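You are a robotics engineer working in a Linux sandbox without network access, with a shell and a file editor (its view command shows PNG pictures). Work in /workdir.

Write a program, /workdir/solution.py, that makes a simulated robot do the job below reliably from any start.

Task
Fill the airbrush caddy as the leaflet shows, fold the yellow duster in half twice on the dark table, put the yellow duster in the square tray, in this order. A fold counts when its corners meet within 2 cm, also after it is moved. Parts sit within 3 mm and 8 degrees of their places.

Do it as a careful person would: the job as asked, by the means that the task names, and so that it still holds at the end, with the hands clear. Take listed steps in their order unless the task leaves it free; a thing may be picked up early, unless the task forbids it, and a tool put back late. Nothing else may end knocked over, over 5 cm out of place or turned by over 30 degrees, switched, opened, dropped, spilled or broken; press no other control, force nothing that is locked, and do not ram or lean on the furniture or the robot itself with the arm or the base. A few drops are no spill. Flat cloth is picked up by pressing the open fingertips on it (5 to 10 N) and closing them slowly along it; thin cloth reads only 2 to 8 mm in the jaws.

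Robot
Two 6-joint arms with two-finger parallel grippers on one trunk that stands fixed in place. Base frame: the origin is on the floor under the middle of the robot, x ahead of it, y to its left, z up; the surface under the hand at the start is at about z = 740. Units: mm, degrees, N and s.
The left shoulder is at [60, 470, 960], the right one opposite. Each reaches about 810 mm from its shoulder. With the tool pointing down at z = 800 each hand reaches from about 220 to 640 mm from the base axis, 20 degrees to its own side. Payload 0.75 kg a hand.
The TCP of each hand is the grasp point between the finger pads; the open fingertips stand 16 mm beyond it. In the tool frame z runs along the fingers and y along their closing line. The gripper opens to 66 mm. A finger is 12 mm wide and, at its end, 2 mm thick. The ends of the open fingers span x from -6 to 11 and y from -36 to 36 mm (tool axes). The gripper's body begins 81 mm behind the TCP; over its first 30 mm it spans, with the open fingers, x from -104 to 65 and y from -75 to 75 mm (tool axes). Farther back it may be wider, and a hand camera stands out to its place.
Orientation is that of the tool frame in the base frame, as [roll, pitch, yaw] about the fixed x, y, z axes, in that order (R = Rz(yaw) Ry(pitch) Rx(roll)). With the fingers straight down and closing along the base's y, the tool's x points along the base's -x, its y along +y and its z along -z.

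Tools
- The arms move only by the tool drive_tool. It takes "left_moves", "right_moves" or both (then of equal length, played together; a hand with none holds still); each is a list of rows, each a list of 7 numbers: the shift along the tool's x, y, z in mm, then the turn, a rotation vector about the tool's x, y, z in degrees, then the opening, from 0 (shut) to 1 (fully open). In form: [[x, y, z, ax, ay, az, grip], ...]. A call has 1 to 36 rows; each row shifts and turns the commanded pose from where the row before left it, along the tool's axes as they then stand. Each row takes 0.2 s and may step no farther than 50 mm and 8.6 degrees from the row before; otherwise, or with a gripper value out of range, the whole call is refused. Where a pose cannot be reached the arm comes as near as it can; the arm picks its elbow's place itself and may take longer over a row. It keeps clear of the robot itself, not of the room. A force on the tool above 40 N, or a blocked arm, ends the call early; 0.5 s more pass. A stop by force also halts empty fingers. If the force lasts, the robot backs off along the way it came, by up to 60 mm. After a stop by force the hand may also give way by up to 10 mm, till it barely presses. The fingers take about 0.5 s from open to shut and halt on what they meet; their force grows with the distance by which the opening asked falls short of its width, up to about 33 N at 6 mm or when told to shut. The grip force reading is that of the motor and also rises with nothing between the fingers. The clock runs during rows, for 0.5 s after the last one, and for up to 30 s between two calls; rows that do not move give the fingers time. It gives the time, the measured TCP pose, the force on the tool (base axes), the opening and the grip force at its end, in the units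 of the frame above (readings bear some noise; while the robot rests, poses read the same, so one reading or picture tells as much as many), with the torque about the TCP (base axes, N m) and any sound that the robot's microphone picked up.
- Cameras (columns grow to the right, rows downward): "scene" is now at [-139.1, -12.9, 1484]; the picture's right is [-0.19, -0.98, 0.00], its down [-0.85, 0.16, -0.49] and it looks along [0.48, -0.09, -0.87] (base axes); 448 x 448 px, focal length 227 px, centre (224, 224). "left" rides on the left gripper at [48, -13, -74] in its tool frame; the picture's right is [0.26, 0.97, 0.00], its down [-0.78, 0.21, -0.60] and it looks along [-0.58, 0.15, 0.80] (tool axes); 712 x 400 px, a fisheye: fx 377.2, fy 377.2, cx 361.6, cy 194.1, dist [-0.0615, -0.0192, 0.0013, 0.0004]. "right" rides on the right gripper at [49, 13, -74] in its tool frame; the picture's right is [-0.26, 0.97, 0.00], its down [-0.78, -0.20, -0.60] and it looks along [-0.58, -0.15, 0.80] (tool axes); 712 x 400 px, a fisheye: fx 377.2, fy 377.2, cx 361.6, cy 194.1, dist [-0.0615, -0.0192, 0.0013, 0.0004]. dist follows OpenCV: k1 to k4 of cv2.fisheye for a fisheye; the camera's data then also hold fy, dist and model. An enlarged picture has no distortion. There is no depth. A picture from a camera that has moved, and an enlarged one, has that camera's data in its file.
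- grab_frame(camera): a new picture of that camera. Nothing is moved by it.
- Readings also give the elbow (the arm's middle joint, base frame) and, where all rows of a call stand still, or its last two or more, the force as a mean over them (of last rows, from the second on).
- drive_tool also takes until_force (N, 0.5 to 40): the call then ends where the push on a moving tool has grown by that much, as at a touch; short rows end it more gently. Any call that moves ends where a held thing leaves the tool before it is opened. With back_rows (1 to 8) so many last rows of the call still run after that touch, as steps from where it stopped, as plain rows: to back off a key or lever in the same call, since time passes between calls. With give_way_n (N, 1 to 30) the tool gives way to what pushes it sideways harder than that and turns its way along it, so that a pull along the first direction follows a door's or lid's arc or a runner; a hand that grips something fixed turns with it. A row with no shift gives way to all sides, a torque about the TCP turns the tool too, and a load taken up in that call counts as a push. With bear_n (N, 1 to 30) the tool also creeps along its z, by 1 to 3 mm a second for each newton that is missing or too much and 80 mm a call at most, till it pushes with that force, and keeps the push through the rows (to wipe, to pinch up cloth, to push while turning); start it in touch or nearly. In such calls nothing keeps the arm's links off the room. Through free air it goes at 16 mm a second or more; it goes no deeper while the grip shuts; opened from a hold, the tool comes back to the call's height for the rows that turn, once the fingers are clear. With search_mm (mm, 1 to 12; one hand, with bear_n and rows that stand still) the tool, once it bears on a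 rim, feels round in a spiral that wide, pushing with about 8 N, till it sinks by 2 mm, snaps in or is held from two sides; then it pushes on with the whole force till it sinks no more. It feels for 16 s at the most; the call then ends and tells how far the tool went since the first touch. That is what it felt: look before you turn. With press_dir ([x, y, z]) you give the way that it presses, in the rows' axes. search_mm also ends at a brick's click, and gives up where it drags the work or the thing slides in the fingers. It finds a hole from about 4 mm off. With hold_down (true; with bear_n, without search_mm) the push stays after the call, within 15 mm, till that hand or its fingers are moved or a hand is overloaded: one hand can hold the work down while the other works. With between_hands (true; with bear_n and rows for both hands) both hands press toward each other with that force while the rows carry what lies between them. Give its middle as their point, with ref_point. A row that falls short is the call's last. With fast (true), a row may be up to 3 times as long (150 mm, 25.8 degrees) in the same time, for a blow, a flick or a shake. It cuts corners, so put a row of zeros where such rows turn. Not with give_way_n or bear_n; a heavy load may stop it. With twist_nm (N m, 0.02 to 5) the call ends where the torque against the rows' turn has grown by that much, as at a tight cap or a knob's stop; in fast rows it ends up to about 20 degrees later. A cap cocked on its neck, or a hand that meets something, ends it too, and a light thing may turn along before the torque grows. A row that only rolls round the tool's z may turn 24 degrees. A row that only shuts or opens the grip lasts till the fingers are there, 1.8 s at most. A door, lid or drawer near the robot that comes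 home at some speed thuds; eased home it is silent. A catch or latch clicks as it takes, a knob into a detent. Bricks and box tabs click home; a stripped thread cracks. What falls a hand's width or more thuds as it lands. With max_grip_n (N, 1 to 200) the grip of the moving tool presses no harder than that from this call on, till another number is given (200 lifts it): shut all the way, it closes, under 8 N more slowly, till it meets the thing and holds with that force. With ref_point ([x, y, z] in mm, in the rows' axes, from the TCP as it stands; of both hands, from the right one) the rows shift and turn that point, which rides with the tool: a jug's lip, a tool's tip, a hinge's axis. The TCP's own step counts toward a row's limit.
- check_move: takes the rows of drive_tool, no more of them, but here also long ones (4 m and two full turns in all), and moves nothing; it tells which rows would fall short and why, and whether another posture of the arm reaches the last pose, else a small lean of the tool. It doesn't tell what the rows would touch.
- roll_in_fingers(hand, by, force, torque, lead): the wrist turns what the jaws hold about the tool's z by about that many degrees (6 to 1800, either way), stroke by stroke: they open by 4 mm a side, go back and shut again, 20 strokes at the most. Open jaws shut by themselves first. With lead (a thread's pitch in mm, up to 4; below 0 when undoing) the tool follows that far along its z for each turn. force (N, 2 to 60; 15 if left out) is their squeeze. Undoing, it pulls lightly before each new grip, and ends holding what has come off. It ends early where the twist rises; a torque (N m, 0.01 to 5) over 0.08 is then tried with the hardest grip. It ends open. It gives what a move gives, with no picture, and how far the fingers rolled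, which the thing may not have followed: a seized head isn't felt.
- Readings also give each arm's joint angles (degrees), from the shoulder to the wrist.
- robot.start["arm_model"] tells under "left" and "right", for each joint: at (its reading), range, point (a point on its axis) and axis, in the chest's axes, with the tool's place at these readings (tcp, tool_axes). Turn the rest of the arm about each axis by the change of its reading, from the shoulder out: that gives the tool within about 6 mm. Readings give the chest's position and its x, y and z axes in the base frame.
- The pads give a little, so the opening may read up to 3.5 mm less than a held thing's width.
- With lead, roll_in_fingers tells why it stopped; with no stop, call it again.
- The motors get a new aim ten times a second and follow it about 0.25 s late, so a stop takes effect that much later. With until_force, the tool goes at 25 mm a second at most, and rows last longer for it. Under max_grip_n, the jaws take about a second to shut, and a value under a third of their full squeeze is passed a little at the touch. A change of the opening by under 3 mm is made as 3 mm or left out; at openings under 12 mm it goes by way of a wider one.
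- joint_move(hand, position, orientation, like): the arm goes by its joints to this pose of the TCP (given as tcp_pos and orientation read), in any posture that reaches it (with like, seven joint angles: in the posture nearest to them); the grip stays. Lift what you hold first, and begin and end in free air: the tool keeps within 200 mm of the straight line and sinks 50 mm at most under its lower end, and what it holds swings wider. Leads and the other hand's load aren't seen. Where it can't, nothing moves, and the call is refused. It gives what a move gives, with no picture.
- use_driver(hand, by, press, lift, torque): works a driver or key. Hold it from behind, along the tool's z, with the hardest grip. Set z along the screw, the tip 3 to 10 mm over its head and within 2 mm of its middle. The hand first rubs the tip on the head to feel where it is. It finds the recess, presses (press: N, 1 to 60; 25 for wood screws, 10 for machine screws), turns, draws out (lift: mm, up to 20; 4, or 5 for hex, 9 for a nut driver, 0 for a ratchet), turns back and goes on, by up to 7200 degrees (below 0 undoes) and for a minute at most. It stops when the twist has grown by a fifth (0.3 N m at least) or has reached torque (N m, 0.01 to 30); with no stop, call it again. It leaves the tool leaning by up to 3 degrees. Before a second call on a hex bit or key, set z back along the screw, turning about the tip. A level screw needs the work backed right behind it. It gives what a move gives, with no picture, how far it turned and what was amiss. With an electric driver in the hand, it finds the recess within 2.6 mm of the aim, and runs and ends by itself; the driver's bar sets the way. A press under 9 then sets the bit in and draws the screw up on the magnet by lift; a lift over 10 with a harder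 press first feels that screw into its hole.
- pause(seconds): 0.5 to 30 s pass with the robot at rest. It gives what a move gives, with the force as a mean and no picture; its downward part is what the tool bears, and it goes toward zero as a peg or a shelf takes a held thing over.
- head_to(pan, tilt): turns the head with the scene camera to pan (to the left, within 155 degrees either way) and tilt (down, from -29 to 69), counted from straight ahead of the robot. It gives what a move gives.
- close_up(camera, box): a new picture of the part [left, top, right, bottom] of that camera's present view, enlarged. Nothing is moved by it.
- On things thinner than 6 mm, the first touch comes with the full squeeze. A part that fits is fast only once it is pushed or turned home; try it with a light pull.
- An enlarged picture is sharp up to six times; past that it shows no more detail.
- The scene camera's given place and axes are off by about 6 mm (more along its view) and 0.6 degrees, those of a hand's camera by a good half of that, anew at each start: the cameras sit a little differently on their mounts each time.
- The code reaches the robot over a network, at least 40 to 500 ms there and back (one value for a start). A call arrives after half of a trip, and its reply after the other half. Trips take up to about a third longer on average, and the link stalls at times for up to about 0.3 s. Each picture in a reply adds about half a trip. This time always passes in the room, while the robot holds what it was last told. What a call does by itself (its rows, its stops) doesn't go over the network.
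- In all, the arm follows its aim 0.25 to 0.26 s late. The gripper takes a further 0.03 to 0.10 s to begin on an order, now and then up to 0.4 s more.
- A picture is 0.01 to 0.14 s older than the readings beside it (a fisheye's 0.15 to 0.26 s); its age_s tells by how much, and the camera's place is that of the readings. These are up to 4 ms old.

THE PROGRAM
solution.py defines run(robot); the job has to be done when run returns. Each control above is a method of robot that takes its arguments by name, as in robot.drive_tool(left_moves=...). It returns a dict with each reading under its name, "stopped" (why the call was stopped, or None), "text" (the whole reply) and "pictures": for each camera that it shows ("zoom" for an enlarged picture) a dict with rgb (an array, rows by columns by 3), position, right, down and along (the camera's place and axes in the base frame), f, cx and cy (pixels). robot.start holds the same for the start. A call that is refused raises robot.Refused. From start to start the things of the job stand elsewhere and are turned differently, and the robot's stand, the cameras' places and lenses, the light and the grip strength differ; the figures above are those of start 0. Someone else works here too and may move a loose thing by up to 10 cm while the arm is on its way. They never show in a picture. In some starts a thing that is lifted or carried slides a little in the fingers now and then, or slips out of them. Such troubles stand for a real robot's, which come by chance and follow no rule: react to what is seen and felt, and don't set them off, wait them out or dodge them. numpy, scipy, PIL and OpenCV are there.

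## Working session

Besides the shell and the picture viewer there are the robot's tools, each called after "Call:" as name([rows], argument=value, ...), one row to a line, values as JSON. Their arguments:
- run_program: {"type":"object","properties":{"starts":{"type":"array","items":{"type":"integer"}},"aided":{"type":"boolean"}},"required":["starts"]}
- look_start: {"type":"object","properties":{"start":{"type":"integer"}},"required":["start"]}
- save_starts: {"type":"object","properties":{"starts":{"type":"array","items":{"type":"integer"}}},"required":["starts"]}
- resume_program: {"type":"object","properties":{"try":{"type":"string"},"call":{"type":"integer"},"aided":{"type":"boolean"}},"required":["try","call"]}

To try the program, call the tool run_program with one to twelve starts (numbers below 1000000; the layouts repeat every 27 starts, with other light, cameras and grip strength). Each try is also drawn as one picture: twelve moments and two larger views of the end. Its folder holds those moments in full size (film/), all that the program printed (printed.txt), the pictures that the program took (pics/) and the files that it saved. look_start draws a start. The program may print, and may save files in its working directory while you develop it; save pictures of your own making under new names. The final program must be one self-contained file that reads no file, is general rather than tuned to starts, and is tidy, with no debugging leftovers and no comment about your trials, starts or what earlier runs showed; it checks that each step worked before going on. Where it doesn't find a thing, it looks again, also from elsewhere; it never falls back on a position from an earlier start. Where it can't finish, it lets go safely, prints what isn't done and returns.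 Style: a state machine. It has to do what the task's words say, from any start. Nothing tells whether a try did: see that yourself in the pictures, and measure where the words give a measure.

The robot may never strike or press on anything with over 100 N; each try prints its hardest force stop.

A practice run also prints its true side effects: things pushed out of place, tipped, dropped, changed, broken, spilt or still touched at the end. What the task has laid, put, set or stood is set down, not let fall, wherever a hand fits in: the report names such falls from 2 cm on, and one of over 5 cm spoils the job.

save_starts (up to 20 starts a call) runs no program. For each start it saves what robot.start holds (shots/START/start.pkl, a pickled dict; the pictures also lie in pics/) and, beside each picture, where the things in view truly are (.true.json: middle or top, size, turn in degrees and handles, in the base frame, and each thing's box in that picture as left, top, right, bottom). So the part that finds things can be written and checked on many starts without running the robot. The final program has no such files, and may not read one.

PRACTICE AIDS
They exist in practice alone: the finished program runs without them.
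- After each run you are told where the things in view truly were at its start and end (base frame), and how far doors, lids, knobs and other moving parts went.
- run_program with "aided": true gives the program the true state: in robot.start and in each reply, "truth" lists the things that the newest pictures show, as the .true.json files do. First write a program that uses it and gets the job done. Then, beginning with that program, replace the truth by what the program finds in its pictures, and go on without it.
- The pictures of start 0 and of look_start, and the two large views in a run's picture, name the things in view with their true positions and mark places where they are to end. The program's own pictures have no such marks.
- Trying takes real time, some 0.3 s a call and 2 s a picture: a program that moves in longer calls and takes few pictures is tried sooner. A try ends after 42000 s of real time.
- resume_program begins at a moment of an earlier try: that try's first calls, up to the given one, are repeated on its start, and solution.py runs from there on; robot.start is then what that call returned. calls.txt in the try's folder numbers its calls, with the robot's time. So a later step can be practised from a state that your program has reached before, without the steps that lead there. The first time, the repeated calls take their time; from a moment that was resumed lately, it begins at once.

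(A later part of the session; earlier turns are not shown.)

Call:
run_program(starts=[6182,6202,6220,6253,6268,6300,6329,6363,6392,6423,6426,6461], aided=true)

```text
start 6182: the program ran to its end; ended at 437 s after 174 calls; force stops 0; side effects: none; picture: runs/041_start6182/film.png
truly, at the start (base frame, mm): airbrush middle [417.0, 230.0, 756.0], turned -90.0 degrees; red paint bottle middle [573.0, 12.0, 772.0], turned -130.0 degrees; yellow paint bottle middle [621.0, 388.0, 781.0], turned 115.0 degrees; blue paint bottle middle [528.0, 238.0, 781.0], turned 51.0 degrees; green paint bottle middle [486.0, 429.0, 752.0], turned 178.0 degrees; cleaner bottle middle [415.0, 341.0, 784.0], turned 108.0 degrees; large colour cup middle [582.0, 94.0, 765.0], turned -2.0 degrees; small colour cup middle [360.0, 271.0, 753.0], turned -69.0 degrees; moisture trap middle [548.0, 283.0, 772.0], turned 30.0 degrees; brass hose coupler middle [491.0, 186.0, 765.0], turned -95.0 degrees; nozzle pot middle [519.0, 327.0, 764.0], turned 64.0 degrees; needle oil bottle middle [421.0, 118.0, 771.0], turned 38.0 degrees; yellow duster middle [534.0, -96.0, 741.0], its own corners [[667.0, -233.0, 741.0], [671.0, 27.0, 741.0], [408.0, 35.0, 741.0], [404.0, -225.0, 741.0]], 100% lying open; dark table top [600.0, -50.0, 740.0], turned -90.0 degrees; square tray top [521.0, -345.0, 744.0], turned 90.0 degrees; square tray middle [521.0, -345.0, 751.0], turned -90.0 degrees
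truly, at the end (base frame, mm): airbrush middle [417.0, 230.0, 756.0], turned -90.0 degrees; red paint bottle middle [699.0, 284.0, 790.0], turned -121.0 degrees; yellow paint bottle middle [621.0, 388.0, 781.0], turned 115.0 degrees; blue paint bottle middle [528.0, 238.0, 781.0], turned 51.0 degrees; green paint bottle middle [486.0, 429.0, 752.0], turned 178.0 degrees; cleaner bottle middle [415.0, 341.0, 784.0], turned 108.0 degrees; large colour cup middle [582.0, 94.0, 765.0], turned -2.0 degrees; small colour cup middle [360.0, 271.0, 753.0], turned -69.0 degrees; moisture trap middle [548.0, 283.0, 772.0], turned 30.0 degrees; brass hose coupler middle [491.0, 186.0, 765.0], turned -95.0 degrees; nozzle pot middle [519.0, 327.0, 764.0], turned 64.0 degrees; needle oil bottle middle [421.0, 118.0, 771.0], turned 38.0 degrees; yellow duster middle [524.0, -346.0, 749.0], its own corners [[461.0, -269.0, 747.0], [464.0, -287.0, 749.0], [462.0, -297.0, 750.0], [464.0, -283.0, 745.0]], 27% lying open; dark table top [600.0, -50.0, 740.0], turned -90.0 degrees; square tray top [521.0, -345.0, 744.0], turned 90.0 degrees; square tray middle [521.0, -345.0, 751.0], turned -90.0 degrees
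Not done: the airbrush is not in the caddy; the moisture trap is not in the caddy; the small colour cup is not in the caddy; the large colour cup is not in the caddy; the needle oil bottle is not in the caddy; the nozzle pot is not in the caddy; the brass hose coupler is not in the caddy; the cleaner bottle is not in the caddy; the green paint bottle is not in the caddy; the blue paint bottle is not in the caddy; the yellow paint bottle is not in the caddy; the red paint bottle is not in the caddy

start 6202: the program ran to its end; ended at 456 s after 200 calls; force stops 0; side effects: none; picture: runs/041_start6202/film.png
truly, at the start (base frame, mm): airbrush middle [417.0, 180.0, 756.0], turned -90.0 degrees; red paint bottle middle [465.0, 139.0, 781.0], turned 94.0 degrees; yellow paint bottle middle [445.0, 298.0, 781.0], turned 5.0 degrees; blue paint bottle middle [528.0, 315.0, 781.0], turned -70.0 degrees; green paint bottle middle [413.0, 371.0, 752.0], turned -1.0 degrees; cleaner bottle middle [535.0, 138.0, 784.0], turned -141.0 degrees; large colour cup middle [410.0, 56.0, 765.0], turned 92.0 degrees; small colour cup middle [509.0, 227.0, 763.0], turned 170.0 degrees; moisture trap middle [584.0, -71.0, 763.0], turned -74.0 degrees; brass hose coupler middle [524.0, 59.0, 765.0], turned -93.0 degrees; nozzle pot middle [516.0, -22.0, 755.0], turned 132.0 degrees; needle oil bottle middle [553.0, 356.0, 761.0], turned -17.0 degrees; yellow duster middle [522.0, -124.0, 741.0], its own corners [[655.0, -260.0, 741.0], [659.0, 0.0, 741.0], [396.0, 7.0, 741.0], [392.0, -253.0, 741.0]], 100% lying open; dark table top [600.0, -100.0, 740.0], turned -90.0 degrees; square tray top [521.0, -395.0, 744.0], turned 90.0 degrees
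truly, at the end (base frame, mm): airbrush middle [417.0, 180.0, 756.0], turned -90.0 degrees; red paint bottle middle [465.0, 139.0, 781.0], turned 94.0 degrees; yellow paint bottle middle [445.0, 298.0, 781.0], turned 5.0 degrees; blue paint bottle middle [528.0, 315.0, 781.0], turned -70.0 degrees; green paint bottle middle [413.0, 371.0, 752.0], turned -1.0 degrees; cleaner bottle middle [535.0, 138.0, 784.0], turned -141.0 degrees; large colour cup middle [410.0, 56.0, 765.0], turned 92.0 degrees; small colour cup middle [509.0, 227.0, 763.0], turned 170.0 degrees; moisture trap middle [479.0, 88.0, 772.0], turned 6.0 degrees; brass hose coupler middle [524.0, 59.0, 765.0], turned -93.0 degrees; needle oil bottle middle [553.0, 356.0, 761.0], turned -17.0 degrees; yellow duster middle [522.0, -403.0, 752.0], its own corners [[460.0, -332.0, 748.0], [462.0, -347.0, 748.0], [466.0, -346.0, 749.0], [463.0, -344.0, 745.0]], 25% lying open; dark table top [600.0, -100.0, 740.0], turned -90.0 degrees; square tray top [521.0, -395.0, 744.0], turned 90.0 degrees; square tray middle [521.0, -395.0, 751.0], turned -90.0 degrees
Not done: the airbrush is not in the caddy; the moisture trap is not in the caddy; the small colour cup is not in the caddy; the large colour cup is not in the caddy; the needle oil bottle is not in the caddy; the nozzle pot is not in the caddy; the brass hose coupler is not in the caddy; the cleaner bottle is not in the caddy; the green paint bottle is not in the caddy; the blue paint bottle is not in the caddy; the yellow paint bottle is not in the caddy; the red paint bottle is not in the caddy

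start 6220: the program ran to its end; ended at 539 s after 235 calls; force stops 0; side effects: none; picture: runs/041_start6220/film.png
truly, at the start (base frame, mm): airbrush middle [382.0, 193.0, 756.0], turned -118.0 degrees; red paint bottle middle [507.0, 251.0, 781.0], turned 44.0 degrees; yellow paint bottle middle [602.0, 337.0, 781.0], turned -176.0 degrees; blue paint bottle middle [496.0, 127.0, 781.0], turned 51.0 degrees; green paint bottle middle [395.0, 87.0, 781.0], turned 95.0 degrees; cleaner bottle middle [460.0, 47.0, 784.0], turned 172.0 degrees; large colour cup middle [542.0, 115.0, 765.0], turned -14.0 degrees; small colour cup middle [454.0, -10.0, 755.0], turned -6.0 degrees; moisture trap middle [529.0, 201.0, 772.0], turned 10.0 degrees; brass hose coupler middle [488.0, -34.0, 756.0], turned 163.0 degrees; nozzle pot middle [610.0, 24.0, 754.0], turned -1.0 degrees; needle oil bottle middle [410.0, 329.0, 771.0], turned 127.0 degrees; yellow duster middle [522.0, -124.0, 741.0], its own corners [[655.0, -260.0, 741.0], [659.0, 0.0, 741.0], [396.0, 7.0, 741.0], [392.0, -253.0, 741.0]], 100% lying open; dark table top [600.0, -100.0, 740.0], turned -90.0 degrees; square tray top [521.0, -395.0, 744.0], turned 90.0 degrees; airbrush project board middle [561.0, 190.0, 745.0], turned -90.0 degrees
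truly, at the end (base frame, mm): airbrush middle [382.0, 193.0, 756.0], turned -118.0 degrees; red paint bottle middle [507.0, 251.0, 781.0], turned 44.0 degrees; yellow paint bottle middle [602.0, 337.0, 781.0], turned -176.0 degrees; blue paint bottle middle [496.0, 127.0, 781.0], turned 51.0 degrees; green paint bottle middle [395.0, 87.0, 781.0], turned 95.0 degrees; cleaner bottle middle [702.0, 283.0, 793.0], turned 154.0 degrees; large colour cup middle [542.0, 115.0, 765.0], turned -14.0 degrees; small colour cup middle [518.0, 51.0, 763.0], turned -8.0 degrees; moisture trap middle [529.0, 201.0, 772.0], turned 10.0 degrees; nozzle pot middle [655.0, 128.0, 773.0], turned -2.0 degrees; needle oil bottle middle [410.0, 329.0, 771.0], turned 127.0 degrees; yellow duster middle [521.0, -409.0, 751.0], its own corners [[456.0, -343.0, 745.0], [469.0, -344.0, 747.0], [470.0, -345.0, 749.0], [458.0, -358.0, 745.0]], 26% lying open; dark table top [600.0, -100.0, 740.0], turned -90.0 degrees; square tray top [521.0, -395.0, 744.0], turned 90.0 degrees; square tray middle [521.0, -395.0, 751.0], turned -90.0 degrees
Not done: the airbrush is not in the caddy; the moisture trap is not in the caddy; the small colour cup is not in the caddy; the large colour cup is not in the caddy; the needle oil bottle is not in the caddy; the nozzle pot is not in the caddy; the brass hose coupler is not in the caddy; the cleaner bottle is not in the caddy; the green paint bottle is not in the caddy; the blue paint bottle is not in the caddy; the yellow paint bottle is not in the caddy; the red paint bottle is not in the caddy

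start 6253: the program ran to its end; ended at 596 s after 237 calls; force stops 0; side effects: none; picture: runs/041_start6253/film.png
truly, at the start (base frame, mm): airbrush middle [367.0, 180.0, 756.0], turned -90.0 degrees; red paint bottle middle [464.0, 151.0, 781.0], turned 56.0 degrees; yellow paint bottle middle [417.0, 138.0, 781.0], turned 158.0 degrees; blue paint bottle middle [484.0, 235.0, 781.0], turned -47.0 degrees; green paint bottle middle [324.0, -27.0, 771.0], turned -138.0 degrees; cleaner bottle middle [439.0, -41.0, 775.0], turned 8.0 degrees; large colour cup middle [359.0, 323.0, 765.0], turned 8.0 degrees; small colour cup middle [427.0, 87.0, 763.0], turned -70.0 degrees; moisture trap middle [458.0, -88.0, 763.0], turned -7.0 degrees; brass hose coupler middle [474.0, 354.0, 755.0], turned 0.0 degrees; nozzle pot middle [462.0, 294.0, 764.0], turned 111.0 degrees; needle oil bottle middle [313.0, 296.0, 761.0], turned -19.0 degrees; yellow duster middle [476.0, -144.0, 741.0], its own corners [[611.0, -278.0, 741.0], [611.0, -18.0, 741.0], [349.0, -14.0, 741.0], [348.0, -274.0, 741.0]], 100% lying open; dark table top [550.0, -100.0, 740.0], turned -90.0 degrees; square tray top [471.0, -395.0, 744.0], turned 90.0 degrees; airbrush project board middle [511.0, 190.0, 745.0], turned -90.0 degrees
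truly, at the end (base frame, mm): airbrush middle [367.0, 180.0, 756.0], turned -90.0 degrees; red paint bottle middle [464.0, 151.0, 781.0], turned 56.0 degrees; yellow paint bottle middle [417.0, 138.0, 781.0], turned 158.0 degrees; blue paint bottle middle [484.0, 235.0, 781.0], turned -47.0 degrees; green paint bottle middle [650.0, 93.0, 790.0], turned -38.0 degrees; cleaner bottle middle [650.0, 284.0, 793.0], turned 37.0 degrees; large colour cup middle [359.0, 323.0, 765.0], turned 8.0 degrees; small colour cup middle [427.0, 87.0, 763.0], turned -70.0 degrees; moisture trap middle [606.0, 204.0, 781.0], turned -28.0 degrees; brass hose coupler middle [474.0, 354.0, 755.0], turned 0.0 degrees; nozzle pot middle [462.0, 294.0, 764.0], turned 111.0 degrees; needle oil bottle middle [313.0, 296.0, 761.0], turned -19.0 degrees; yellow duster middle [478.0, -406.0, 749.0], its own corners [[411.0, -338.0, 745.0], [420.0, -338.0, 747.0], [425.0, -344.0, 749.0], [413.0, -353.0, 745.0]], 27% lying open; dark table top [550.0, -100.0, 740.0], turned -90.0 degrees; square tray top [471.0, -395.0, 744.0], turned 90.0 degrees; square tray middle [471.0, -395.0, 751.0], turned -90.0 degrees
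Not done: the airbrush is not in the caddy; the moisture trap is not in the caddy; the small colour cup is not in the caddy; the large colour cup is not in the caddy; the needle oil bottle is not in the caddy; the nozzle pot is not in the caddy; the brass hose coupler is not in the caddy; the cleaner bottle is not in the caddy; the green paint bottle is not in the caddy; the blue paint bottle is not in the caddy; the yellow paint bottle is not in the caddy; the red paint bottle is not in the caddy

start 6268: the program ran to its end; ended at 618 s after 296 calls; force stops 0; side effects: none; picture: runs/041_start6268/film.png
truly, at the start (base frame, mm): airbrush middle [317.0, 230.0, 756.0], turned -90.0 degrees; red paint bottle middle [498.0, 13.0, 772.0], turned -20.0 degrees; yellow paint bottle middle [405.0, 8.0, 772.0], turned 119.0 degrees; blue paint bottle middle [423.0, 69.0, 772.0], turned 170.0 degrees; green paint bottle middle [265.0, 248.0, 771.0], turned -6.0 degrees; cleaner bottle middle [322.0, 115.0, 784.0], turned 62.0 degrees; large colour cup middle [412.0, 200.0, 765.0], turned 35.0 degrees; small colour cup middle [266.0, 77.0, 753.0], turned 106.0 degrees; moisture trap middle [327.0, 406.0, 762.0], turned -132.0 degrees; brass hose coupler middle [356.0, 5.0, 756.0], turned 89.0 degrees; nozzle pot middle [404.0, 150.0, 764.0], turned -168.0 degrees; yellow duster middle [422.0, -73.0, 741.0], its own corners [[555.0, -210.0, 741.0], [559.0, 51.0, 741.0], [296.0, 58.0, 741.0], [292.0, -203.0, 741.0]], 100% lying open; dark table top [500.0, -50.0, 740.0], turned -90.0 degrees; square tray top [421.0, -345.0, 744.0], turned 90.0 degrees; caddy leaflet middle [665.0, -150.0, 885.0], turned -90.0 degrees; square tray middle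 [421.0, -345.0, 751.0], turned -90.0 degrees
truly, at the end (base frame, mm): airbrush middle [317.0, 230.0, 756.0], turned -90.0 degrees; red paint bottle middle [601.0, 282.0, 790.0], turned 9.0 degrees; yellow paint bottle middle [601.0, 235.0, 790.0], turned 149.0 degrees; blue paint bottle middle [601.0, 188.0, 790.0], turned -150.0 degrees; green paint bottle middle [265.0, 248.0, 771.0], turned -6.0 degrees; cleaner bottle middle [322.0, 115.0, 784.0], turned 62.0 degrees; large colour cup middle [412.0, 200.0, 765.0], turned 35.0 degrees; small colour cup middle [555.0, 295.0, 772.0], turned 145.0 degrees; moisture trap middle [327.0, 406.0, 762.0], turned -132.0 degrees; brass hose coupler middle [554.0, 217.0, 774.0], turned 101.0 degrees; nozzle pot middle [404.0, 150.0, 764.0], turned -168.0 degrees; needle oil bottle middle [458.0, 404.0, 761.0], turned -77.0 degrees; yellow duster middle [421.0, -355.0, 750.0], its own corners [[342.0, -308.0, 747.0], [343.0, -311.0, 748.0], [352.0, -309.0, 750.0], [353.0, -312.0, 745.0]], 25% lying open; dark table top [500.0, -50.0, 740.0], turned -90.0 degrees; square tray top [421.0, -345.0, 744.0], turned 90.0 degrees; square tray middle [421.0, -345.0, 751.0], turned -90.0 degrees
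Not done: the airbrush is not in the caddy; the moisture trap is not in the caddy; the small colour cup is not in the caddy; the large colour cup is not in the caddy; the needle oil bottle is not in the caddy; the nozzle pot is not in the caddy; the brass hose coupler is not in the caddy; the cleaner bottle is not in the caddy; the green paint bottle is not in the caddy; the blue paint bottle is not in the caddy; the yellow paint bottle is not in the caddy; the red paint bottle is not in the caddy

start 6300: the program ran to its end; ended at 659 s after 280 calls; force stops 0; side effects: none; picture: runs/041_start6300/film.png
truly, at the start (base frame, mm): airbrush middle [367.0, 280.0, 756.0], turned -90.0 degrees; red paint bottle middle [457.0, 21.0, 772.0], turned -84.0 degrees; yellow paint bottle middle [348.0, 454.0, 771.0], turned 22.0 degrees; blue paint bottle middle [578.0, 48.0, 772.0], turned 101.0 degrees; green paint bottle middle [343.0, 403.0, 781.0], turned -169.0 degrees; cleaner bottle middle [441.0, 305.0, 784.0], turned 92.0 degrees; large colour cup middle [458.0, 417.0, 765.0], turned -55.0 degrees; small colour cup middle [389.0, 63.0, 754.0], turned -71.0 degrees; moisture trap middle [430.0, 216.0, 772.0], turned 159.0 degrees; nozzle pot middle [439.0, 364.0, 764.0], turned -116.0 degrees; needle oil bottle middle [527.0, 462.0, 748.0], turned 0.0 degrees; yellow duster middle [472.0, -23.0, 741.0], its own corners [[605.0, -160.0, 741.0], [609.0, 101.0, 741.0], [346.0, 108.0, 741.0], [342.0, -153.0, 741.0]], 100% lying open; dark table top [549.0, 0.0, 740.0], turned -90.0 degrees; square tray top [471.0, -295.0, 744.0], turned 90.0 degrees; airbrush project board middle [511.0, 290.0, 745.0], turned -90.0 degrees; airbrush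 caddy middle [602.0, 290.0, 760.0], turned -90.0 degrees
truly, at the end (base frame, mm): airbrush middle [367.0, 280.0, 756.0], turned -90.0 degrees; red paint bottle middle [651.0, 333.0, 790.0], turned -44.0 degrees; yellow paint bottle middle [348.0, 454.0, 771.0], turned 22.0 degrees; blue paint bottle middle [652.0, 239.0, 790.0], turned 102.0 degrees; green paint bottle middle [343.0, 403.0, 781.0], turned -169.0 degrees; cleaner bottle middle [441.0, 305.0, 784.0], turned 92.0 degrees; large colour cup middle [458.0, 417.0, 765.0], turned -55.0 degrees; small colour cup middle [605.0, 346.0, 772.0], turned -31.0 degrees; moisture trap middle [430.0, 216.0, 772.0], turned 159.0 degrees; nozzle pot middle [439.0, 364.0, 764.0], turned -116.0 degrees; needle oil bottle middle [527.0, 462.0, 748.0], turned 0.0 degrees; yellow duster middle [480.0, -305.0, 751.0], its own corners [[415.0, -238.0, 745.0], [417.0, -245.0, 748.0], [431.0, -241.0, 748.0], [416.0, -251.0, 745.0]], 26% lying open; dark table top [549.0, 0.0, 740.0], turned -90.0 degrees; square tray top [471.0, -295.0, 744.0], turned 90.0 degrees; square tray middle [471.0, -295.0, 751.0], turned -90.0 degrees; airbrush project board middle [511.0, 290.0, 745.0], turned -90.0 degrees
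Not done: the airbrush is not in the caddy; the moisture trap is not in the caddy; the small colour cup is not in the caddy; the large colour cup is not in the caddy; the needle oil bottle is not in the caddy; the nozzle pot is not in the caddy; the brass hose coupler is not in the caddy; the cleaner bottle is not in the caddy; the green paint bottle is not in the caddy; the blue paint bottle is not in the caddy; the yellow paint bottle is not in the caddy; the red paint bottle is not in the caddy

start 6329: the program ran to its end; ended at 520 s after 203 calls; force stops 0; side effects: none; picture: runs/041_start6329/film.png
truly, at the start (base frame, mm): airbrush middle [417.0, 280.0, 756.0], turned -90.0 degrees; red paint bottle middle [481.0, 341.0, 781.0], turned -172.0 degrees; yellow paint bottle middle [540.0, 427.0, 781.0], turned -89.0 degrees; blue paint bottle middle [514.0, 163.0, 781.0], turned -106.0 degrees; green paint bottle middle [473.0, 277.0, 781.0], turned 43.0 degrees; cleaner bottle middle [402.0, 422.0, 784.0], turned -4.0 degrees; large colour cup middle [415.0, 141.0, 765.0], turned 93.0 degrees; small colour cup middle [359.0, 381.0, 748.0], turned -90.0 degrees; moisture trap middle [545.0, 377.0, 772.0], turned 58.0 degrees; brass hose coupler middle [589.0, 28.0, 756.0], turned -141.0 degrees; nozzle pot middle [364.0, 314.0, 754.0], turned 160.0 degrees; needle oil bottle middle [553.0, 79.0, 762.0], turned -44.0 degrees; yellow duster middle [522.0, -24.0, 741.0], its own corners [[655.0, -160.0, 741.0], [659.0, 100.0, 741.0], [396.0, 107.0, 741.0], [392.0, -153.0, 741.0]], 100% lying open; dark table top [600.0, 0.0, 740.0], turned -90.0 degrees; square tray top [521.0, -295.0, 744.0], turned 90.0 degrees; airbrush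 project board middle [561.0, 290.0, 745.0], turned -90.0 degrees
truly, at the end (base frame, mm): airbrush middle [417.0, 280.0, 756.0], turned -90.0 degrees; red paint bottle middle [481.0, 341.0, 781.0], turned -172.0 degrees; yellow paint bottle middle [540.0, 427.0, 781.0], turned -89.0 degrees; blue paint bottle middle [514.0, 163.0, 781.0], turned -106.0 degrees; green paint bottle middle [473.0, 277.0, 781.0], turned 43.0 degrees; cleaner bottle middle [402.0, 422.0, 784.0], turned -4.0 degrees; large colour cup middle [656.0, 387.0, 774.0], turned 123.0 degrees; small colour cup middle [359.0, 381.0, 748.0], turned -90.0 degrees; moisture trap middle [545.0, 377.0, 772.0], turned 58.0 degrees; brass hose coupler middle [656.0, 265.0, 774.0], turned -111.0 degrees; nozzle pot middle [364.0, 314.0, 754.0], turned 160.0 degrees; needle oil bottle middle [656.0, 187.0, 780.0], turned -45.0 degrees; yellow duster middle [516.0, -290.0, 749.0], its own corners [[447.0, -226.0, 746.0], [452.0, -227.0, 748.0], [459.0, -230.0, 750.0], [455.0, -235.0, 745.0]], 26% lying open; dark table top [600.0, 0.0, 740.0], turned -90.0 degrees; square tray top [521.0, -295.0, 744.0], turned 90.0 degrees; square tray middle [521.0, -295.0, 751.0], turned -90.0 degrees
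Not done: the airbrush is not in the caddy; the moisture trap is not in the caddy; the small colour cup is not in the caddy; the large colour cup is not in the caddy; the needle oil bottle is not in the caddy; the nozzle pot is not in the caddy; the brass hose coupler is not in the caddy; the cleaner bottle is not in the caddy; the green paint bottle is not in the caddy; the blue paint bottle is not in the caddy; the yellow paint bottle is not in the caddy; the red paint bottle is not in the caddy

start 6363: the program ran to its end; ended at 472 s after 205 calls; force stops 0; side effects: none; picture: runs/041_start6363/film.png
truly, at the start (base frame, mm): airbrush middle [317.0, 330.0, 756.0], turned -90.0 degrees; red paint bottle middle [480.0, 43.0, 772.0], turned -36.0 degrees; yellow paint bottle middle [273.0, 446.0, 771.0], turned -77.0 degrees; blue paint bottle middle [278.0, 490.0, 771.0], turned 6.0 degrees; green paint bottle middle [381.0, 398.0, 781.0], turned -90.0 degrees; cleaner bottle middle [395.0, 286.0, 784.0], turned 175.0 degrees; large colour cup middle [421.0, 218.0, 765.0], turned -87.0 degrees; moisture trap middle [450.0, 417.0, 772.0], turned -36.0 degrees; brass hose coupler middle [301.0, 208.0, 765.0], turned 42.0 degrees; nozzle pot middle [524.0, 137.0, 756.0], turned -26.0 degrees; needle oil bottle middle [323.0, 489.0, 771.0], turned -45.0 degrees; yellow duster middle [422.0, 26.0, 741.0], its own corners [[555.0, -110.0, 741.0], [559.0, 150.0, 741.0], [296.0, 157.0, 741.0], [292.0, -103.0, 741.0]], 100% lying open; dark table top [500.0, 50.0, 740.0], turned -90.0 degrees; square tray top [421.0, -245.0, 744.0], turned 90.0 degrees; airbrush project board middle [461.0, 340.0, 745.0], turned -90.0 degrees; airbrush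 caddy middle [552.0, 340.0, 760.0], turned -90.0 degrees
truly, at the end (base frame, mm): airbrush middle [317.0, 330.0, 756.0], turned -90.0 degrees; red paint bottle middle [601.0, 383.0, 790.0], turned -6.0 degrees; yellow paint bottle middle [273.0, 446.0, 771.0], turned -77.0 degrees; blue paint bottle middle [278.0, 490.0, 771.0], turned 6.0 degrees; green paint bottle middle [381.0, 398.0, 781.0], turned -90.0 degrees; cleaner bottle middle [395.0, 286.0, 784.0], turned 175.0 degrees; large colour cup middle [421.0, 218.0, 765.0], turned -87.0 degrees; moisture trap middle [450.0, 417.0, 772.0], turned -36.0 degrees; brass hose coupler middle [301.0, 208.0, 765.0], turned 42.0 degrees; needle oil bottle middle [323.0, 489.0, 771.0], turned -45.0 degrees; yellow duster middle [423.0, -252.0, 751.0], its own corners [[352.0, -197.0, 746.0], [356.0, -188.0, 747.0], [369.0, -187.0, 750.0], [361.0, -206.0, 745.0]], 26% lying open; dark table top [500.0, 50.0, 740.0], turned -90.0 degrees; square tray top [421.0, -245.0, 744.0], turned 90.0 degrees; airbrush project board middle [461.0, 340.0, 745.0], turned -90.0 degrees; square tray middle [421.0, -245.0, 751.0], turned -90.0 degrees; airbrush caddy middle [552.0, 340.0, 760.0], turned -90.0 degrees
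Not done: the airbrush is not in the caddy; the moisture trap is not in the caddy; the small colour cup is not in the caddy; the large colour cup is not in the caddy; the needle oil bottle is not in the caddy; the nozzle pot is not in the caddy; the brass hose coupler is not in the caddy; the cleaner bottle is not in the caddy; the green paint bottle is not in the caddy; the blue paint bottle is not in the caddy; the yellow paint bottle is not in the caddy; the red paint bottle is not in the caddy

start 6392: the program ran to its end; ended at 594 s after 247 calls; force stops 0; side effects: none; picture: runs/041_start6392/film.png
truly, at the start (base frame, mm): airbrush middle [317.0, 129.0, 753.0], turned 63.0 degrees; red paint bottle middle [397.0, 170.0, 781.0], turned -97.0 degrees; yellow paint bottle middle [309.0, 319.0, 781.0], turned 121.0 degrees; blue paint bottle middle [444.0, 280.0, 781.0], turned -140.0 degrees; green paint bottle middle [267.0, 267.0, 771.0], turned 22.0 degrees; cleaner bottle middle [453.0, -23.0, 775.0], turned -22.0 degrees; large colour cup middle [339.0, 254.0, 765.0], turned -85.0 degrees; small colour cup middle [443.0, 59.0, 754.0], turned -114.0 degrees; moisture trap middle [338.0, 367.0, 772.0], turned -84.0 degrees; brass hose coupler middle [266.0, 409.0, 755.0], turned -58.0 degrees; nozzle pot middle [515.0, 110.0, 750.0], turned 9.0 degrees; needle oil bottle middle [404.0, 270.0, 771.0], turned 70.0 degrees; yellow duster middle [422.0, -23.0, 741.0], its own corners [[555.0, -160.0, 741.0], [559.0, 101.0, 741.0], [296.0, 108.0, 741.0], [292.0, -153.0, 741.0]], 100% lying open; dark table top [499.0, 0.0, 740.0], turned -90.0 degrees; square tray top [421.0, -295.0, 744.0], turned 90.0 degrees; airbrush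 project board middle [461.0, 290.0, 745.0], turned -90.0 degrees
truly, at the end (base frame, mm): airbrush middle [500.0, 291.0, 765.0], turned -90.0 degrees; red paint bottle middle [397.0, 170.0, 781.0], turned -97.0 degrees; yellow paint bottle middle [309.0, 319.0, 781.0], turned 121.0 degrees; blue paint bottle middle [444.0, 280.0, 781.0], turned -140.0 degrees; green paint bottle middle [267.0, 267.0, 771.0], turned 22.0 degrees; cleaner bottle middle [602.0, 384.0, 793.0], turned 17.0 degrees; large colour cup middle [339.0, 254.0, 765.0], turned -85.0 degrees; small colour cup middle [555.0, 345.0, 772.0], turned -83.0 degrees; moisture trap middle [338.0, 367.0, 772.0], turned -84.0 degrees; brass hose coupler middle [266.0, 409.0, 755.0], turned -58.0 degrees; needle oil bottle middle [404.0, 270.0, 771.0], turned 70.0 degrees; yellow duster middle [423.0, -302.0, 749.0], its own corners [[361.0, -229.0, 747.0], [363.0, -241.0, 749.0], [376.0, -242.0, 750.0], [364.0, -241.0, 745.0]], 26% lying open; dark table top [499.0, 0.0, 740.0], turned -90.0 degrees; square tray top [421.0, -295.0, 744.0], turned 90.0 degrees; square tray middle [421.0, -295.0, 751.0], turned -90.0 degrees; airbrush project board middle [461.0, 290.0, 745.0], turned -90.0 degrees
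Not done: the airbrush is not in the caddy; the moisture trap is not in the caddy; the small colour cup is not in the caddy; the large colour cup is not in the caddy; the needle oil bottle is not in the caddy; the nozzle pot is not in the caddy; the brass hose coupler is not in the caddy; the cleaner bottle is not in the caddy; the green paint bottle is not in the caddy; the blue paint bottle is not in the caddy; the yellow paint bottle is not in the caddy; the red paint bottle is not in the caddy

start 6423: the program ran to its end; ended at 551 s after 242 calls; force stops 0; side effects: none; picture: runs/041_start6423/film.png
truly, at the start (base frame, mm): airbrush middle [317.0, 180.0, 756.0], turned -90.0 degrees; red paint bottle middle [427.0, 132.0, 781.0], turned -63.0 degrees; yellow paint bottle middle [469.0, 354.0, 771.0], turned 58.0 degrees; blue paint bottle middle [437.0, -37.0, 772.0], turned 44.0 degrees; green paint bottle middle [370.0, 223.0, 781.0], turned 1.0 degrees; cleaner bottle middle [410.0, 73.0, 784.0], turned -161.0 degrees; large colour cup middle [376.0, -98.0, 756.0], turned 178.0 degrees; small colour cup middle [393.0, 356.0, 753.0], turned 79.0 degrees; moisture trap middle [360.0, 313.0, 772.0], turned -162.0 degrees; nozzle pot middle [516.0, -30.0, 755.0], turned 117.0 degrees; needle oil bottle middle [268.0, 172.0, 761.0], turned 7.0 degrees; yellow duster middle [422.0, -124.0, 741.0], its own corners [[555.0, -260.0, 741.0], [559.0, 0.0, 741.0], [296.0, 7.0, 741.0], [292.0, -253.0, 741.0]], 100% lying open; dark table top [500.0, -100.0, 740.0], turned -90.0 degrees; square tray top [421.0, -395.0, 744.0], turned 90.0 degrees; caddy leaflet middle [659.0, -222.0, 885.0], turned -92.0 degrees; airbrush project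 board middle [461.0, 190.0, 745.0], turned -90.0 degrees
truly, at the end (base frame, mm): airbrush middle [317.0, 180.0, 756.0], turned -90.0 degrees; red paint bottle middle [427.0, 132.0, 781.0], turned -63.0 degrees; yellow paint bottle middle [469.0, 354.0, 771.0], turned 58.0 degrees; blue paint bottle middle [602.0, 138.0, 790.0], turned 75.0 degrees; green paint bottle middle [370.0, 223.0, 781.0], turned 1.0 degrees; cleaner bottle middle [410.0, 73.0, 784.0], turned -162.0 degrees; large colour cup middle [556.0, 287.0, 774.0], turned -141.0 degrees; small colour cup middle [393.0, 356.0, 753.0], turned 79.0 degrees; moisture trap middle [360.0, 313.0, 772.0], turned -163.0 degrees; nozzle pot middle [554.0, 124.0, 779.0], turned 92.0 degrees; needle oil bottle middle [268.0, 172.0, 761.0], turned 7.0 degrees; yellow duster middle [414.0, -398.0, 749.0], its own corners [[355.0, -326.0, 746.0], [357.0, -332.0, 748.0], [365.0, -331.0, 749.0], [357.0, -337.0, 745.0]], 26% lying open; dark table top [500.0, -100.0, 740.0], turned -90.0 degrees; square tray top [421.0, -395.0, 744.0], turned 90.0 degrees; square tray middle [421.0, -395.0, 751.0], turned -90.0 degrees
Not done: the airbrush is not in the caddy; the moisture trap is not in the caddy; the small colour cup is not in the caddy; the large colour cup is not in the caddy; the needle oil bottle is not in the caddy; the nozzle pot is not in the caddy; the brass hose coupler is not in the caddy; the cleaner bottle is not in the caddy; the green paint bottle is not in the caddy; the blue paint bottle is not in the caddy; the yellow paint bottle is not in the caddy; the red paint bottle is not in the caddy

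start 6426: the program ran to its end; ended at 507 s after 210 calls; force stops 0; side effects: none; picture: runs/041_start6426/film.png
truly, at the start (base frame, mm): airbrush middle [317.0, 130.0, 756.0], turned -90.0 degrees; red paint bottle middle [449.0, 233.0, 781.0], turned 158.0 degrees; yellow paint bottle middle [312.0, -1.0, 781.0], turned 14.0 degrees; blue paint bottle middle [399.0, -141.0, 772.0], turned 3.0 degrees; green paint bottle middle [458.0, 307.0, 771.0], turned -106.0 degrees; cleaner bottle middle [391.0, 164.0, 784.0], turned -75.0 degrees; large colour cup middle [366.0, 322.0, 753.0], turned -6.0 degrees; small colour cup middle [342.0, 232.0, 763.0], turned 159.0 degrees; moisture trap middle [533.0, -3.0, 772.0], turned -95.0 degrees; brass hose coupler middle [263.0, 286.0, 755.0], turned -59.0 degrees; needle oil bottle middle [383.0, 215.0, 771.0], turned 180.0 degrees; yellow duster middle [422.0, -174.0, 741.0], its own corners [[555.0, -310.0, 741.0], [559.0, -50.0, 741.0], [296.0, -43.0, 741.0], [292.0, -303.0, 741.0]], 100% lying open; dark table top [500.0, -150.0, 740.0], turned -90.0 degrees; square tray top [421.0, -445.0, 744.0], turned 90.0 degrees; airbrush project board middle [461.0, 140.0, 745.0], turned -90.0 degrees; caddy leaflet middle [657.0, -255.0, 885.0], turned -91.0 degrees
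truly, at the end (base frame, mm): airbrush middle [317.0, 130.0, 756.0], turned -90.0 degrees; red paint bottle middle [449.0, 233.0, 781.0], turned 158.0 degrees; yellow paint bottle middle [312.0, -1.0, 781.0], turned 14.0 degrees; blue paint bottle middle [602.0, 89.0, 790.0], turned 46.0 degrees; green paint bottle middle [458.0, 307.0, 771.0], turned -106.0 degrees; cleaner bottle middle [391.0, 164.0, 784.0], turned -75.0 degrees; large colour cup middle [366.0, 322.0, 753.0], turned -6.0 degrees; small colour cup middle [342.0, 232.0, 763.0], turned 159.0 degrees; moisture trap middle [533.0, -3.0, 772.0], turned -95.0 degrees; brass hose coupler middle [263.0, 286.0, 755.0], turned -59.0 degrees; nozzle pot middle [555.0, 78.0, 773.0], turned 120.0 degrees; needle oil bottle middle [383.0, 215.0, 771.0], turned 180.0 degrees; yellow duster middle [417.0, -455.0, 751.0], its own corners [[340.0, -412.0, 746.0], [338.0, -414.0, 747.0], [339.0, -409.0, 748.0], [351.0, -415.0, 745.0]], 26% lying open; dark table top [500.0, -150.0, 740.0], turned -90.0 degrees; square tray top [421.0, -445.0, 744.0], turned 90.0 degrees; square tray middle [421.0, -445.0, 751.0], turned -90.0 degrees
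Not done: the airbrush is not in the caddy; the moisture trap is not in the caddy; the small colour cup is not in the caddy; the large colour cup is not in the caddy; the needle oil bottle is not in the caddy; the nozzle pot is not in the caddy; the brass hose coupler is not in the caddy; the cleaner bottle is not in the caddy; the green paint bottle is not in the caddy; the blue paint bottle is not in the caddy; the yellow paint bottle is not in the caddy; the red paint bottle is not in the caddy

start 6461: the program ran to its end; ended at 519 s after 216 calls; force stops 0; side effects: none; picture: runs/041_start6461/film.png
truly, at the start (base frame, mm): airbrush middle [375.0, 287.0, 749.0], turned -106.0 degrees; red paint bottle middle [473.0, 459.0, 781.0], turned 117.0 degrees; yellow paint bottle middle [490.0, 392.0, 781.0], turned 104.0 degrees; blue paint bottle middle [367.0, 432.0, 771.0], turned -125.0 degrees; green paint bottle middle [496.0, 218.0, 781.0], turned 61.0 degrees; cleaner bottle middle [451.0, 128.0, 775.0], turned -111.0 degrees; large colour cup middle [608.0, 507.0, 759.0], turned 78.0 degrees; small colour cup middle [548.0, 417.0, 763.0], turned -55.0 degrees; brass hose coupler middle [413.0, 400.0, 765.0], turned 34.0 degrees; nozzle pot middle [562.0, 165.0, 755.0], turned 131.0 degrees; needle oil bottle middle [395.0, 485.0, 771.0], turned -95.0 degrees; yellow duster middle [522.0, 27.0, 741.0], its own corners [[655.0, -110.0, 741.0], [659.0, 151.0, 741.0], [396.0, 158.0, 741.0], [392.0, -103.0, 741.0]], 100% lying open; dark table top [599.0, 50.0, 740.0], turned -90.0 degrees; square tray top [521.0, -245.0, 744.0], turned 90.0 degrees; square tray middle [521.0, -245.0, 751.0], turned -90.0 degrees; caddy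 leaflet middle [748.0, -87.0, 885.0], turned -90.0 degrees
truly, at the end (base frame, mm): airbrush middle [375.0, 287.0, 749.0], turned -106.0 degrees; red paint bottle middle [473.0, 459.0, 781.0], turned 117.0 degrees; yellow paint bottle middle [490.0, 392.0, 781.0], turned 104.0 degrees; blue paint bottle middle [367.0, 432.0, 771.0], turned -125.0 degrees; green paint bottle middle [496.0, 218.0, 781.0], turned 61.0 degrees; cleaner bottle middle [702.0, 435.0, 793.0], turned -51.0 degrees; large colour cup middle [608.0, 507.0, 759.0], turned 78.0 degrees; small colour cup middle [548.0, 417.0, 763.0], turned -55.0 degrees; brass hose coupler middle [413.0, 400.0, 765.0], turned 34.0 degrees; nozzle pot middle [655.0, 278.0, 773.0], turned 121.0 degrees; needle oil bottle middle [395.0, 485.0, 771.0], turned -95.0 degrees; yellow duster middle [525.0, -246.0, 751.0], its own corners [[473.0, -181.0, 746.0], [487.0, -182.0, 748.0], [487.0, -173.0, 745.0], [450.0, -190.0, 750.0]], 28% lying open; dark table top [599.0, 50.0, 740.0], turned -90.0 degrees; square tray top [521.0, -245.0, 744.0], turned 90.0 degrees; airbrush project board middle [561.0, 340.0, 745.0], turned -90.0 degrees
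Not done: the corners of the duster do not meet; the airbrush is not in the caddy; the moisture trap is not in the caddy; the small colour cup is not in the caddy; the large colour cup is not in the caddy; the needle oil bottle is not in the caddy; the nozzle pot is not in the caddy; the brass hose coupler is not in the caddy; the cleaner bottle is not in the caddy; the green paint bottle is not in the caddy; the blue paint bottle is not in the caddy; the yellow paint bottle is not in the caddy; the red paint bottle is not in the caddy
```

```bash
cd /workdir/dev; cat an9.py an20.py an21.py; python an20.py 041 ; python an21.py 041; grep -h -E "TROUBLE|CRASH|STOPPED" ../runs/041_*/notes.txt | cut -c1-200; grep -c TROUBLE ../runs/041_*/notes.txt
```

```text
import pickle,glob,sys,re,numpy as np
np.set_printoptions(linewidth=200,suppress=True,precision=0)
def recs(d):
    out=[]
    try:
        with open(d+'/et.pkl','rb') as f:
            while 1: out.append(pickle.load(f))
    except (EOFError,FileNotFoundError): pass
    return out
def runs(r): return sorted(glob.glob(f'/workdir/runs/{r}_start*'),key=lambda s:int(s.split('start')[1]))
def v(a): return '('+','.join(f'{x:.0f}' for x in a)+')'
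if __name__=='__main__':
  for d in runs(sys.argv[1]):
    R=recs(d); P=R[0]['P']; print('==',d.split('start')[1],*[f'{k}={P[k]}' for k in sys.argv[3].split(',')]); L=open(d+'/notes.txt').read().split('\n')
    print('   ',[l.split('] ',1)[1][:70] for l in L if 'TROUBLE' in l or 'STOPPED' in l and 'held' not in l or 'not seen' in l or 'CRASH' in l])
    for r in R:
        c=r['c']
        if c is None or not re.match(sys.argv[2],r['tag']): continue
        if r['tag'][0] in '1h': print('  ',r['tag'].ljust(9),'near',v(c[2]-c[1]),'far',v(c[3]-c[0]),' c2-tip',v(c[2]-r['tips'][0]),v(c[3]-r['tips'][1]),np.round(r['jaws'],1).tolist())
        else: print('  ',r['tag'].ljust(9),v(c[0]),*[v(c[k]-c[0]) for k in(3,2,1)],'ALL',round(np.linalg.norm(c[:,None]-c,axis=-1).max()),np.round(r['jaws'],1).tolist())
from an9 import *
for pat in sys.argv[1].split(','):
  for d in runs(pat):
    R=recs(d); L=open(d+'/notes.txt').read().split('\n')
    if not R: print(d[-14:],'none'); continue
    P=R[0]['P']; out=[]; a=0
    f=lambda k:P[k[:-1]][int(k[-1])] if k[-1].isdigit() and k[:-1] in P and isinstance(P[k[:-1]],tuple) else P[k]
    for r in R:
        c=r['c']; t=r['tag']
        if c is None: continue
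        if t=='half': out.append(f"half n{v((c[2]-c[1])[:2])} f{v((c[3]-c[0])[:2])}")
        if t=='2 before': e=r['extra']['edges'][0]; out.append(f"e{v((e-c[1])[:2])}")
        if t=='3 laid':
            y=r['T'][1][:3,1]; a=np.arctan2(y[1],y[0]); a=(a+np.pi)%np.pi-np.pi
        Rm=np.array([[np.cos(a),np.sin(a)],[-np.sin(a),np.cos(a)]]); g=lambda k:v(Rm@(c[k]-c[0])[:2])
        if t=='3 laid': out.append(f"tip{v(Rm@(r['tips'][1]-c[0])[:2])} j{r['jaws'][1]}")
        if t in('2 left','quarter','stowed','rumpled'):
            o=f"{t.split()[-1][0].upper()} {g(3)}{g(1)}{g(2)} ALL {np.linalg.norm(c[:,None]-c,axis=-1).max():.0f}"
            if not out or o!=out[-1]: out.append(o)
    print('==',d[-4:],*[f'{k}={f(k)}' for k in sys.argv[2].split(',') if k],*dict.fromkeys([l.split('] ',1)[1][8:60] for l in L if ('TROUBLE' in l and 'fill' not in l) or 'CRASH' in l])); print('   ',' | '.join(out))
from an9 import *
# fold 1: where the fingertips were when laid, against the true bottom corners, and the result
for pat in sys.argv[1].split(','):
  for d in runs(pat):
    R=recs(d); o=''
    for r in R:
        c=r['c']; t=r['tag']
        if c is None: continue
        if t=='1 before': e=r['extra']['edges']; o+=f" e{v((e[0]-c[2])[:2])}{v((e[1]-c[3])[:2])} lean{r['extra']['set']['lean']:.0f}"
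        if t=='1 laid':
            x=r['extra']; o+=f" | seen{v((x['corners'][0]-c[1])[:2])}{v((x['corners'][1]-c[0])[:2])} tip{v(r['tips'][0]-c[1])}{v(r['tips'][1]-c[0])} held{v(c[2]-r['tips'][0])}{v(c[3]-r['tips'][1])} j{r['jaws']}"
        if t=='half': o+=f" | n{v((c[2]-c[1])[:2])} f{v((c[3]-c[0])[:2])}"; break
    print(d[-4:],int(d[-4:])%27,o)
6182 26  e(2,-44)(-0,47) lean20 | seen(-1,3)(-3,6) tip(48,48,23)(-42,41,24) held(-31,-20,-0)(34,-19,13) j[2.0, 2.0] | n(10,6) f(-1,15)
6202 19  e(1,-44)(1,41) lean20 | seen(-1,3)(-2,-2) tip(46,51,19)(-39,33,22) held(-30,-19,3)(35,-10,11) j[2.1, 2.1] | n(8,2) f(-8,7)
6220 10  e(2,-44)(0,51) lean20 | seen(0,12)(-1,5) tip(50,56,24)(-41,42,26) held(-38,-22,3)(35,-22,11) j[2.3, 2.3] | n(5,7) f(-9,7)
6253 16  e(4,-45)(-0,48) lean20 | seen(1,7)(-1,7) tip(50,51,23)(-42,44,23) held(-33,-22,2)(34,-24,7) j[1.8, 2.1] | n(10,5) f(-2,14)
6268 4  e(3,-45)(2,48) lean20 | seen(1,11)(1,6) tip(49,60,20)(-41,41,23) held(-38,-26,1)(35,-13,8) j[2.4, 2.0] | n(1,12) f(-13,6)
6300 9  e(2,-43)(-0,48) lean20 | seen(-1,6)(-2,4) tip(47,51,23)(-41,40,23) held(-32,-20,-1)(37,-18,11) j[2.2, 2.4] | n(1,17) f(-10,10)
6329 11  e(2,-44)(1,44) lean20 | seen(-1,2)(-2,4) tip(45,46,22)(-42,40,23) held(-32,-16,2)(34,-11,15) j[2.1, 2.0] | n(9,9) f(-6,16)
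6363 18  e(3,-44)(1,46) lean16 | seen(-1,5)(-1,3) tip(47,48,23)(-42,39,20) held(-34,-17,0)(37,-12,9) j[2.2, 1.9] | n(5,12) f(-8,13)
6392 20  e(2,-44)(1,46) lean20 | seen(0,5)(-1,3) tip(47,49,22)(-39,40,22) held(-30,-20,0)(35,-15,2) j[2.3, 2.5] | n(9,6) f(-2,16)
6423 24  e(2,-46)(0,46) lean20 | seen(0,1)(-1,4) tip(48,46,22)(-43,40,23) held(-33,-16,1)(37,-18,8) j[2.3, 2.0] | n(8,9) f(-3,14)
6426 0  e(-0,-46)(0,44) lean16 | seen(-2,0)(-2,6) tip(45,43,23)(-38,44,25) held(-32,-13,4)(39,-10,9) j[2.0, 2.0] | n(9,4) f(-2,15)
6461 8  e(3,-44)(1,46) lean20 | seen(-5,4)(-5,11) tip(44,51,20)(-43,48,26) held(-32,-18,1)(21,-31,15) j[2.0, 2.3] | n(1,7) f(-12,-3)
[28 84s] STOPPED stopped in row 13 (left hand): the held thing left the tool; the commanded pose is now the measured one
[28 84s] TROUBLE fill the move was stopped: stopped in row 13 (left hand): the held thing left the tool; the commanded pose is now the measured one
[29 92s] TROUBLE fill the fingers do not get round the moisture trap
[85 177s] TROUBLE fill the fingers do not get round the blue paint bottle
[51 123s] TROUBLE fill the brass hose coupler has turned in the fingers
[80 197s] TROUBLE fill the fingers do not get round the blue paint bottle
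[99 256s] TROUBLE fill the fingers do not get round the blue paint bottle
[56 129s] TROUBLE fill the nozzle pot is not where it was expected
../runs/041_start6182/notes.txt:0
../runs/041_start6202/notes.txt:0
../runs/041_start6220/notes.txt:1
../runs/041_start6253/notes.txt:1
../runs/041_start6268/notes.txt:1
../runs/041_start6300/notes.txt:3
../runs/041_start6329/notes.txt:0
../runs/041_start6363/notes.txt:0
../runs/041_start6392/notes.txt:0
../runs/041_start6423/notes.txt:1
../runs/041_start6426/notes.txt:0
../runs/041_start6461/notes.txt:0Traceback (most recent call last):
  File "/workdir/dev/an20.py", line 20, in <module>
    print('==',d[-4:],*[f'{k}={f(k)}' for k in sys.argv[2].split(',') if k],*dict.fromkeys([l.split('] ',1)[1][8:60] for l in L if ('TROUBLE' in l and 'fill' not in l) or 'CRASH' in l])); print('   ',' | '.join(out))
                                               ~~~~~~~~^^^
IndexError: list index out of range
```

```bash
cd /workdir/dev; python an20.py 041 "" ; python rect.py stowed 041 2.5
```

```text
== 6182
    half n(10,6) f(-1,15) | e(3,60) | L (12,3)(3,8)(7,8) ALL 12 | Q (12,3)(4,4)(9,3) ALL 12 | tip(111,60) j6.5 | S (14,3)(18,3)(28,1) ALL 28
== 6202
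    half n(8,2) f(-8,7) | e(1,54) | e(7,53) | L (14,2)(13,7)(8,20) ALL 22 | Q (13,2)(15,5)(10,7) ALL 16 | tip(97,60) j3.1 | S (12,3)(15,2)(14,6) ALL 15
== 6220
    half n(5,7) f(-9,7) | e(-2,64) | L (13,2)(2,10)(7,9) ALL 14 | Q (13,2)(1,12)(6,6) ALL 16 | tip(90,63) j3.2 | S (15,2)(1,13)(2,14) ALL 18
== 6253
    half n(10,5) f(-2,14) | e(2,60) | L (15,3)(0,15)(8,13) ALL 19 | Q (15,2)(-1,9)(6,10) ALL 17 | tip(94,62) j3.0 | S (15,2)(-0,9)(6,14) ALL 17
== 6268
    half n(1,12) f(-13,6) | e(-4,60) | L (13,5)(2,15)(5,15) ALL 17 | Q (13,6)(0,6)(3,10) ALL 14 | tip(72,81) j3.2 | S (4,11)(3,1)(1,10) ALL 12
== 6300
    half n(1,17) f(-10,10) | e(-1,59) | L (18,-1)(5,6)(1,28) ALL 34 | Q (17,0)(6,4)(1,22) ALL 27 | tip(90,58) j2.9 | S (13,1)(7,2)(3,16) ALL 18
== 6329
    half n(9,9) f(-6,16) | e(3,56) | L (13,6)(1,8)(5,13) ALL 14 | Q (14,6)(2,4)(6,7) ALL 15 | tip(100,73) j3.4 | S (9,8)(1,5)(4,12) ALL 13
== 6363
    half n(5,12) f(-8,13) | e(2,58) | e(10,58) | L (13,5)(-6,5)(-5,25) ALL 27 | Q (13,4)(-6,3)(-7,16) ALL 24 | tip(86,69) j3.4 | S (9,9)(-9,4)(-10,17) ALL 21
== 6392
    half n(9,6) f(-2,16) | e(2,58) | e(7,58) | L (14,3)(10,5)(10,27) ALL 29 | Q (14,2)(10,2)(8,17) ALL 19 | tip(101,60) j3.2 | S (12,3)(12,2)(13,15) ALL 20
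== 6423
    half n(8,9) f(-3,14) | e(3,58) | L (13,3)(8,4)(8,13) ALL 16 | Q (13,3)(8,0)(8,4) ALL 13 | tip(106,57) j3.3 | S (11,2)(6,2)(5,10) ALL 12
== 6426
    half n(9,4) f(-2,15) | e(2,56) | L (13,3)(3,5)(2,11) ALL 14 | Q (14,2)(4,0)(3,0) ALL 14 | tip(70,80) j3.3 | S (3,11)(2,-2)(-3,-1) ALL 14
== 6461
    half n(1,7) f(-12,-3) | e(-2,58) | L (18,-18)(5,8)(2,18) ALL 39 | Q (19,-17)(1,12)(-6,13) ALL 39 | tip(95,48) j3.1 | S (9,-23)(1,14)(-8,14) ALL 41
```

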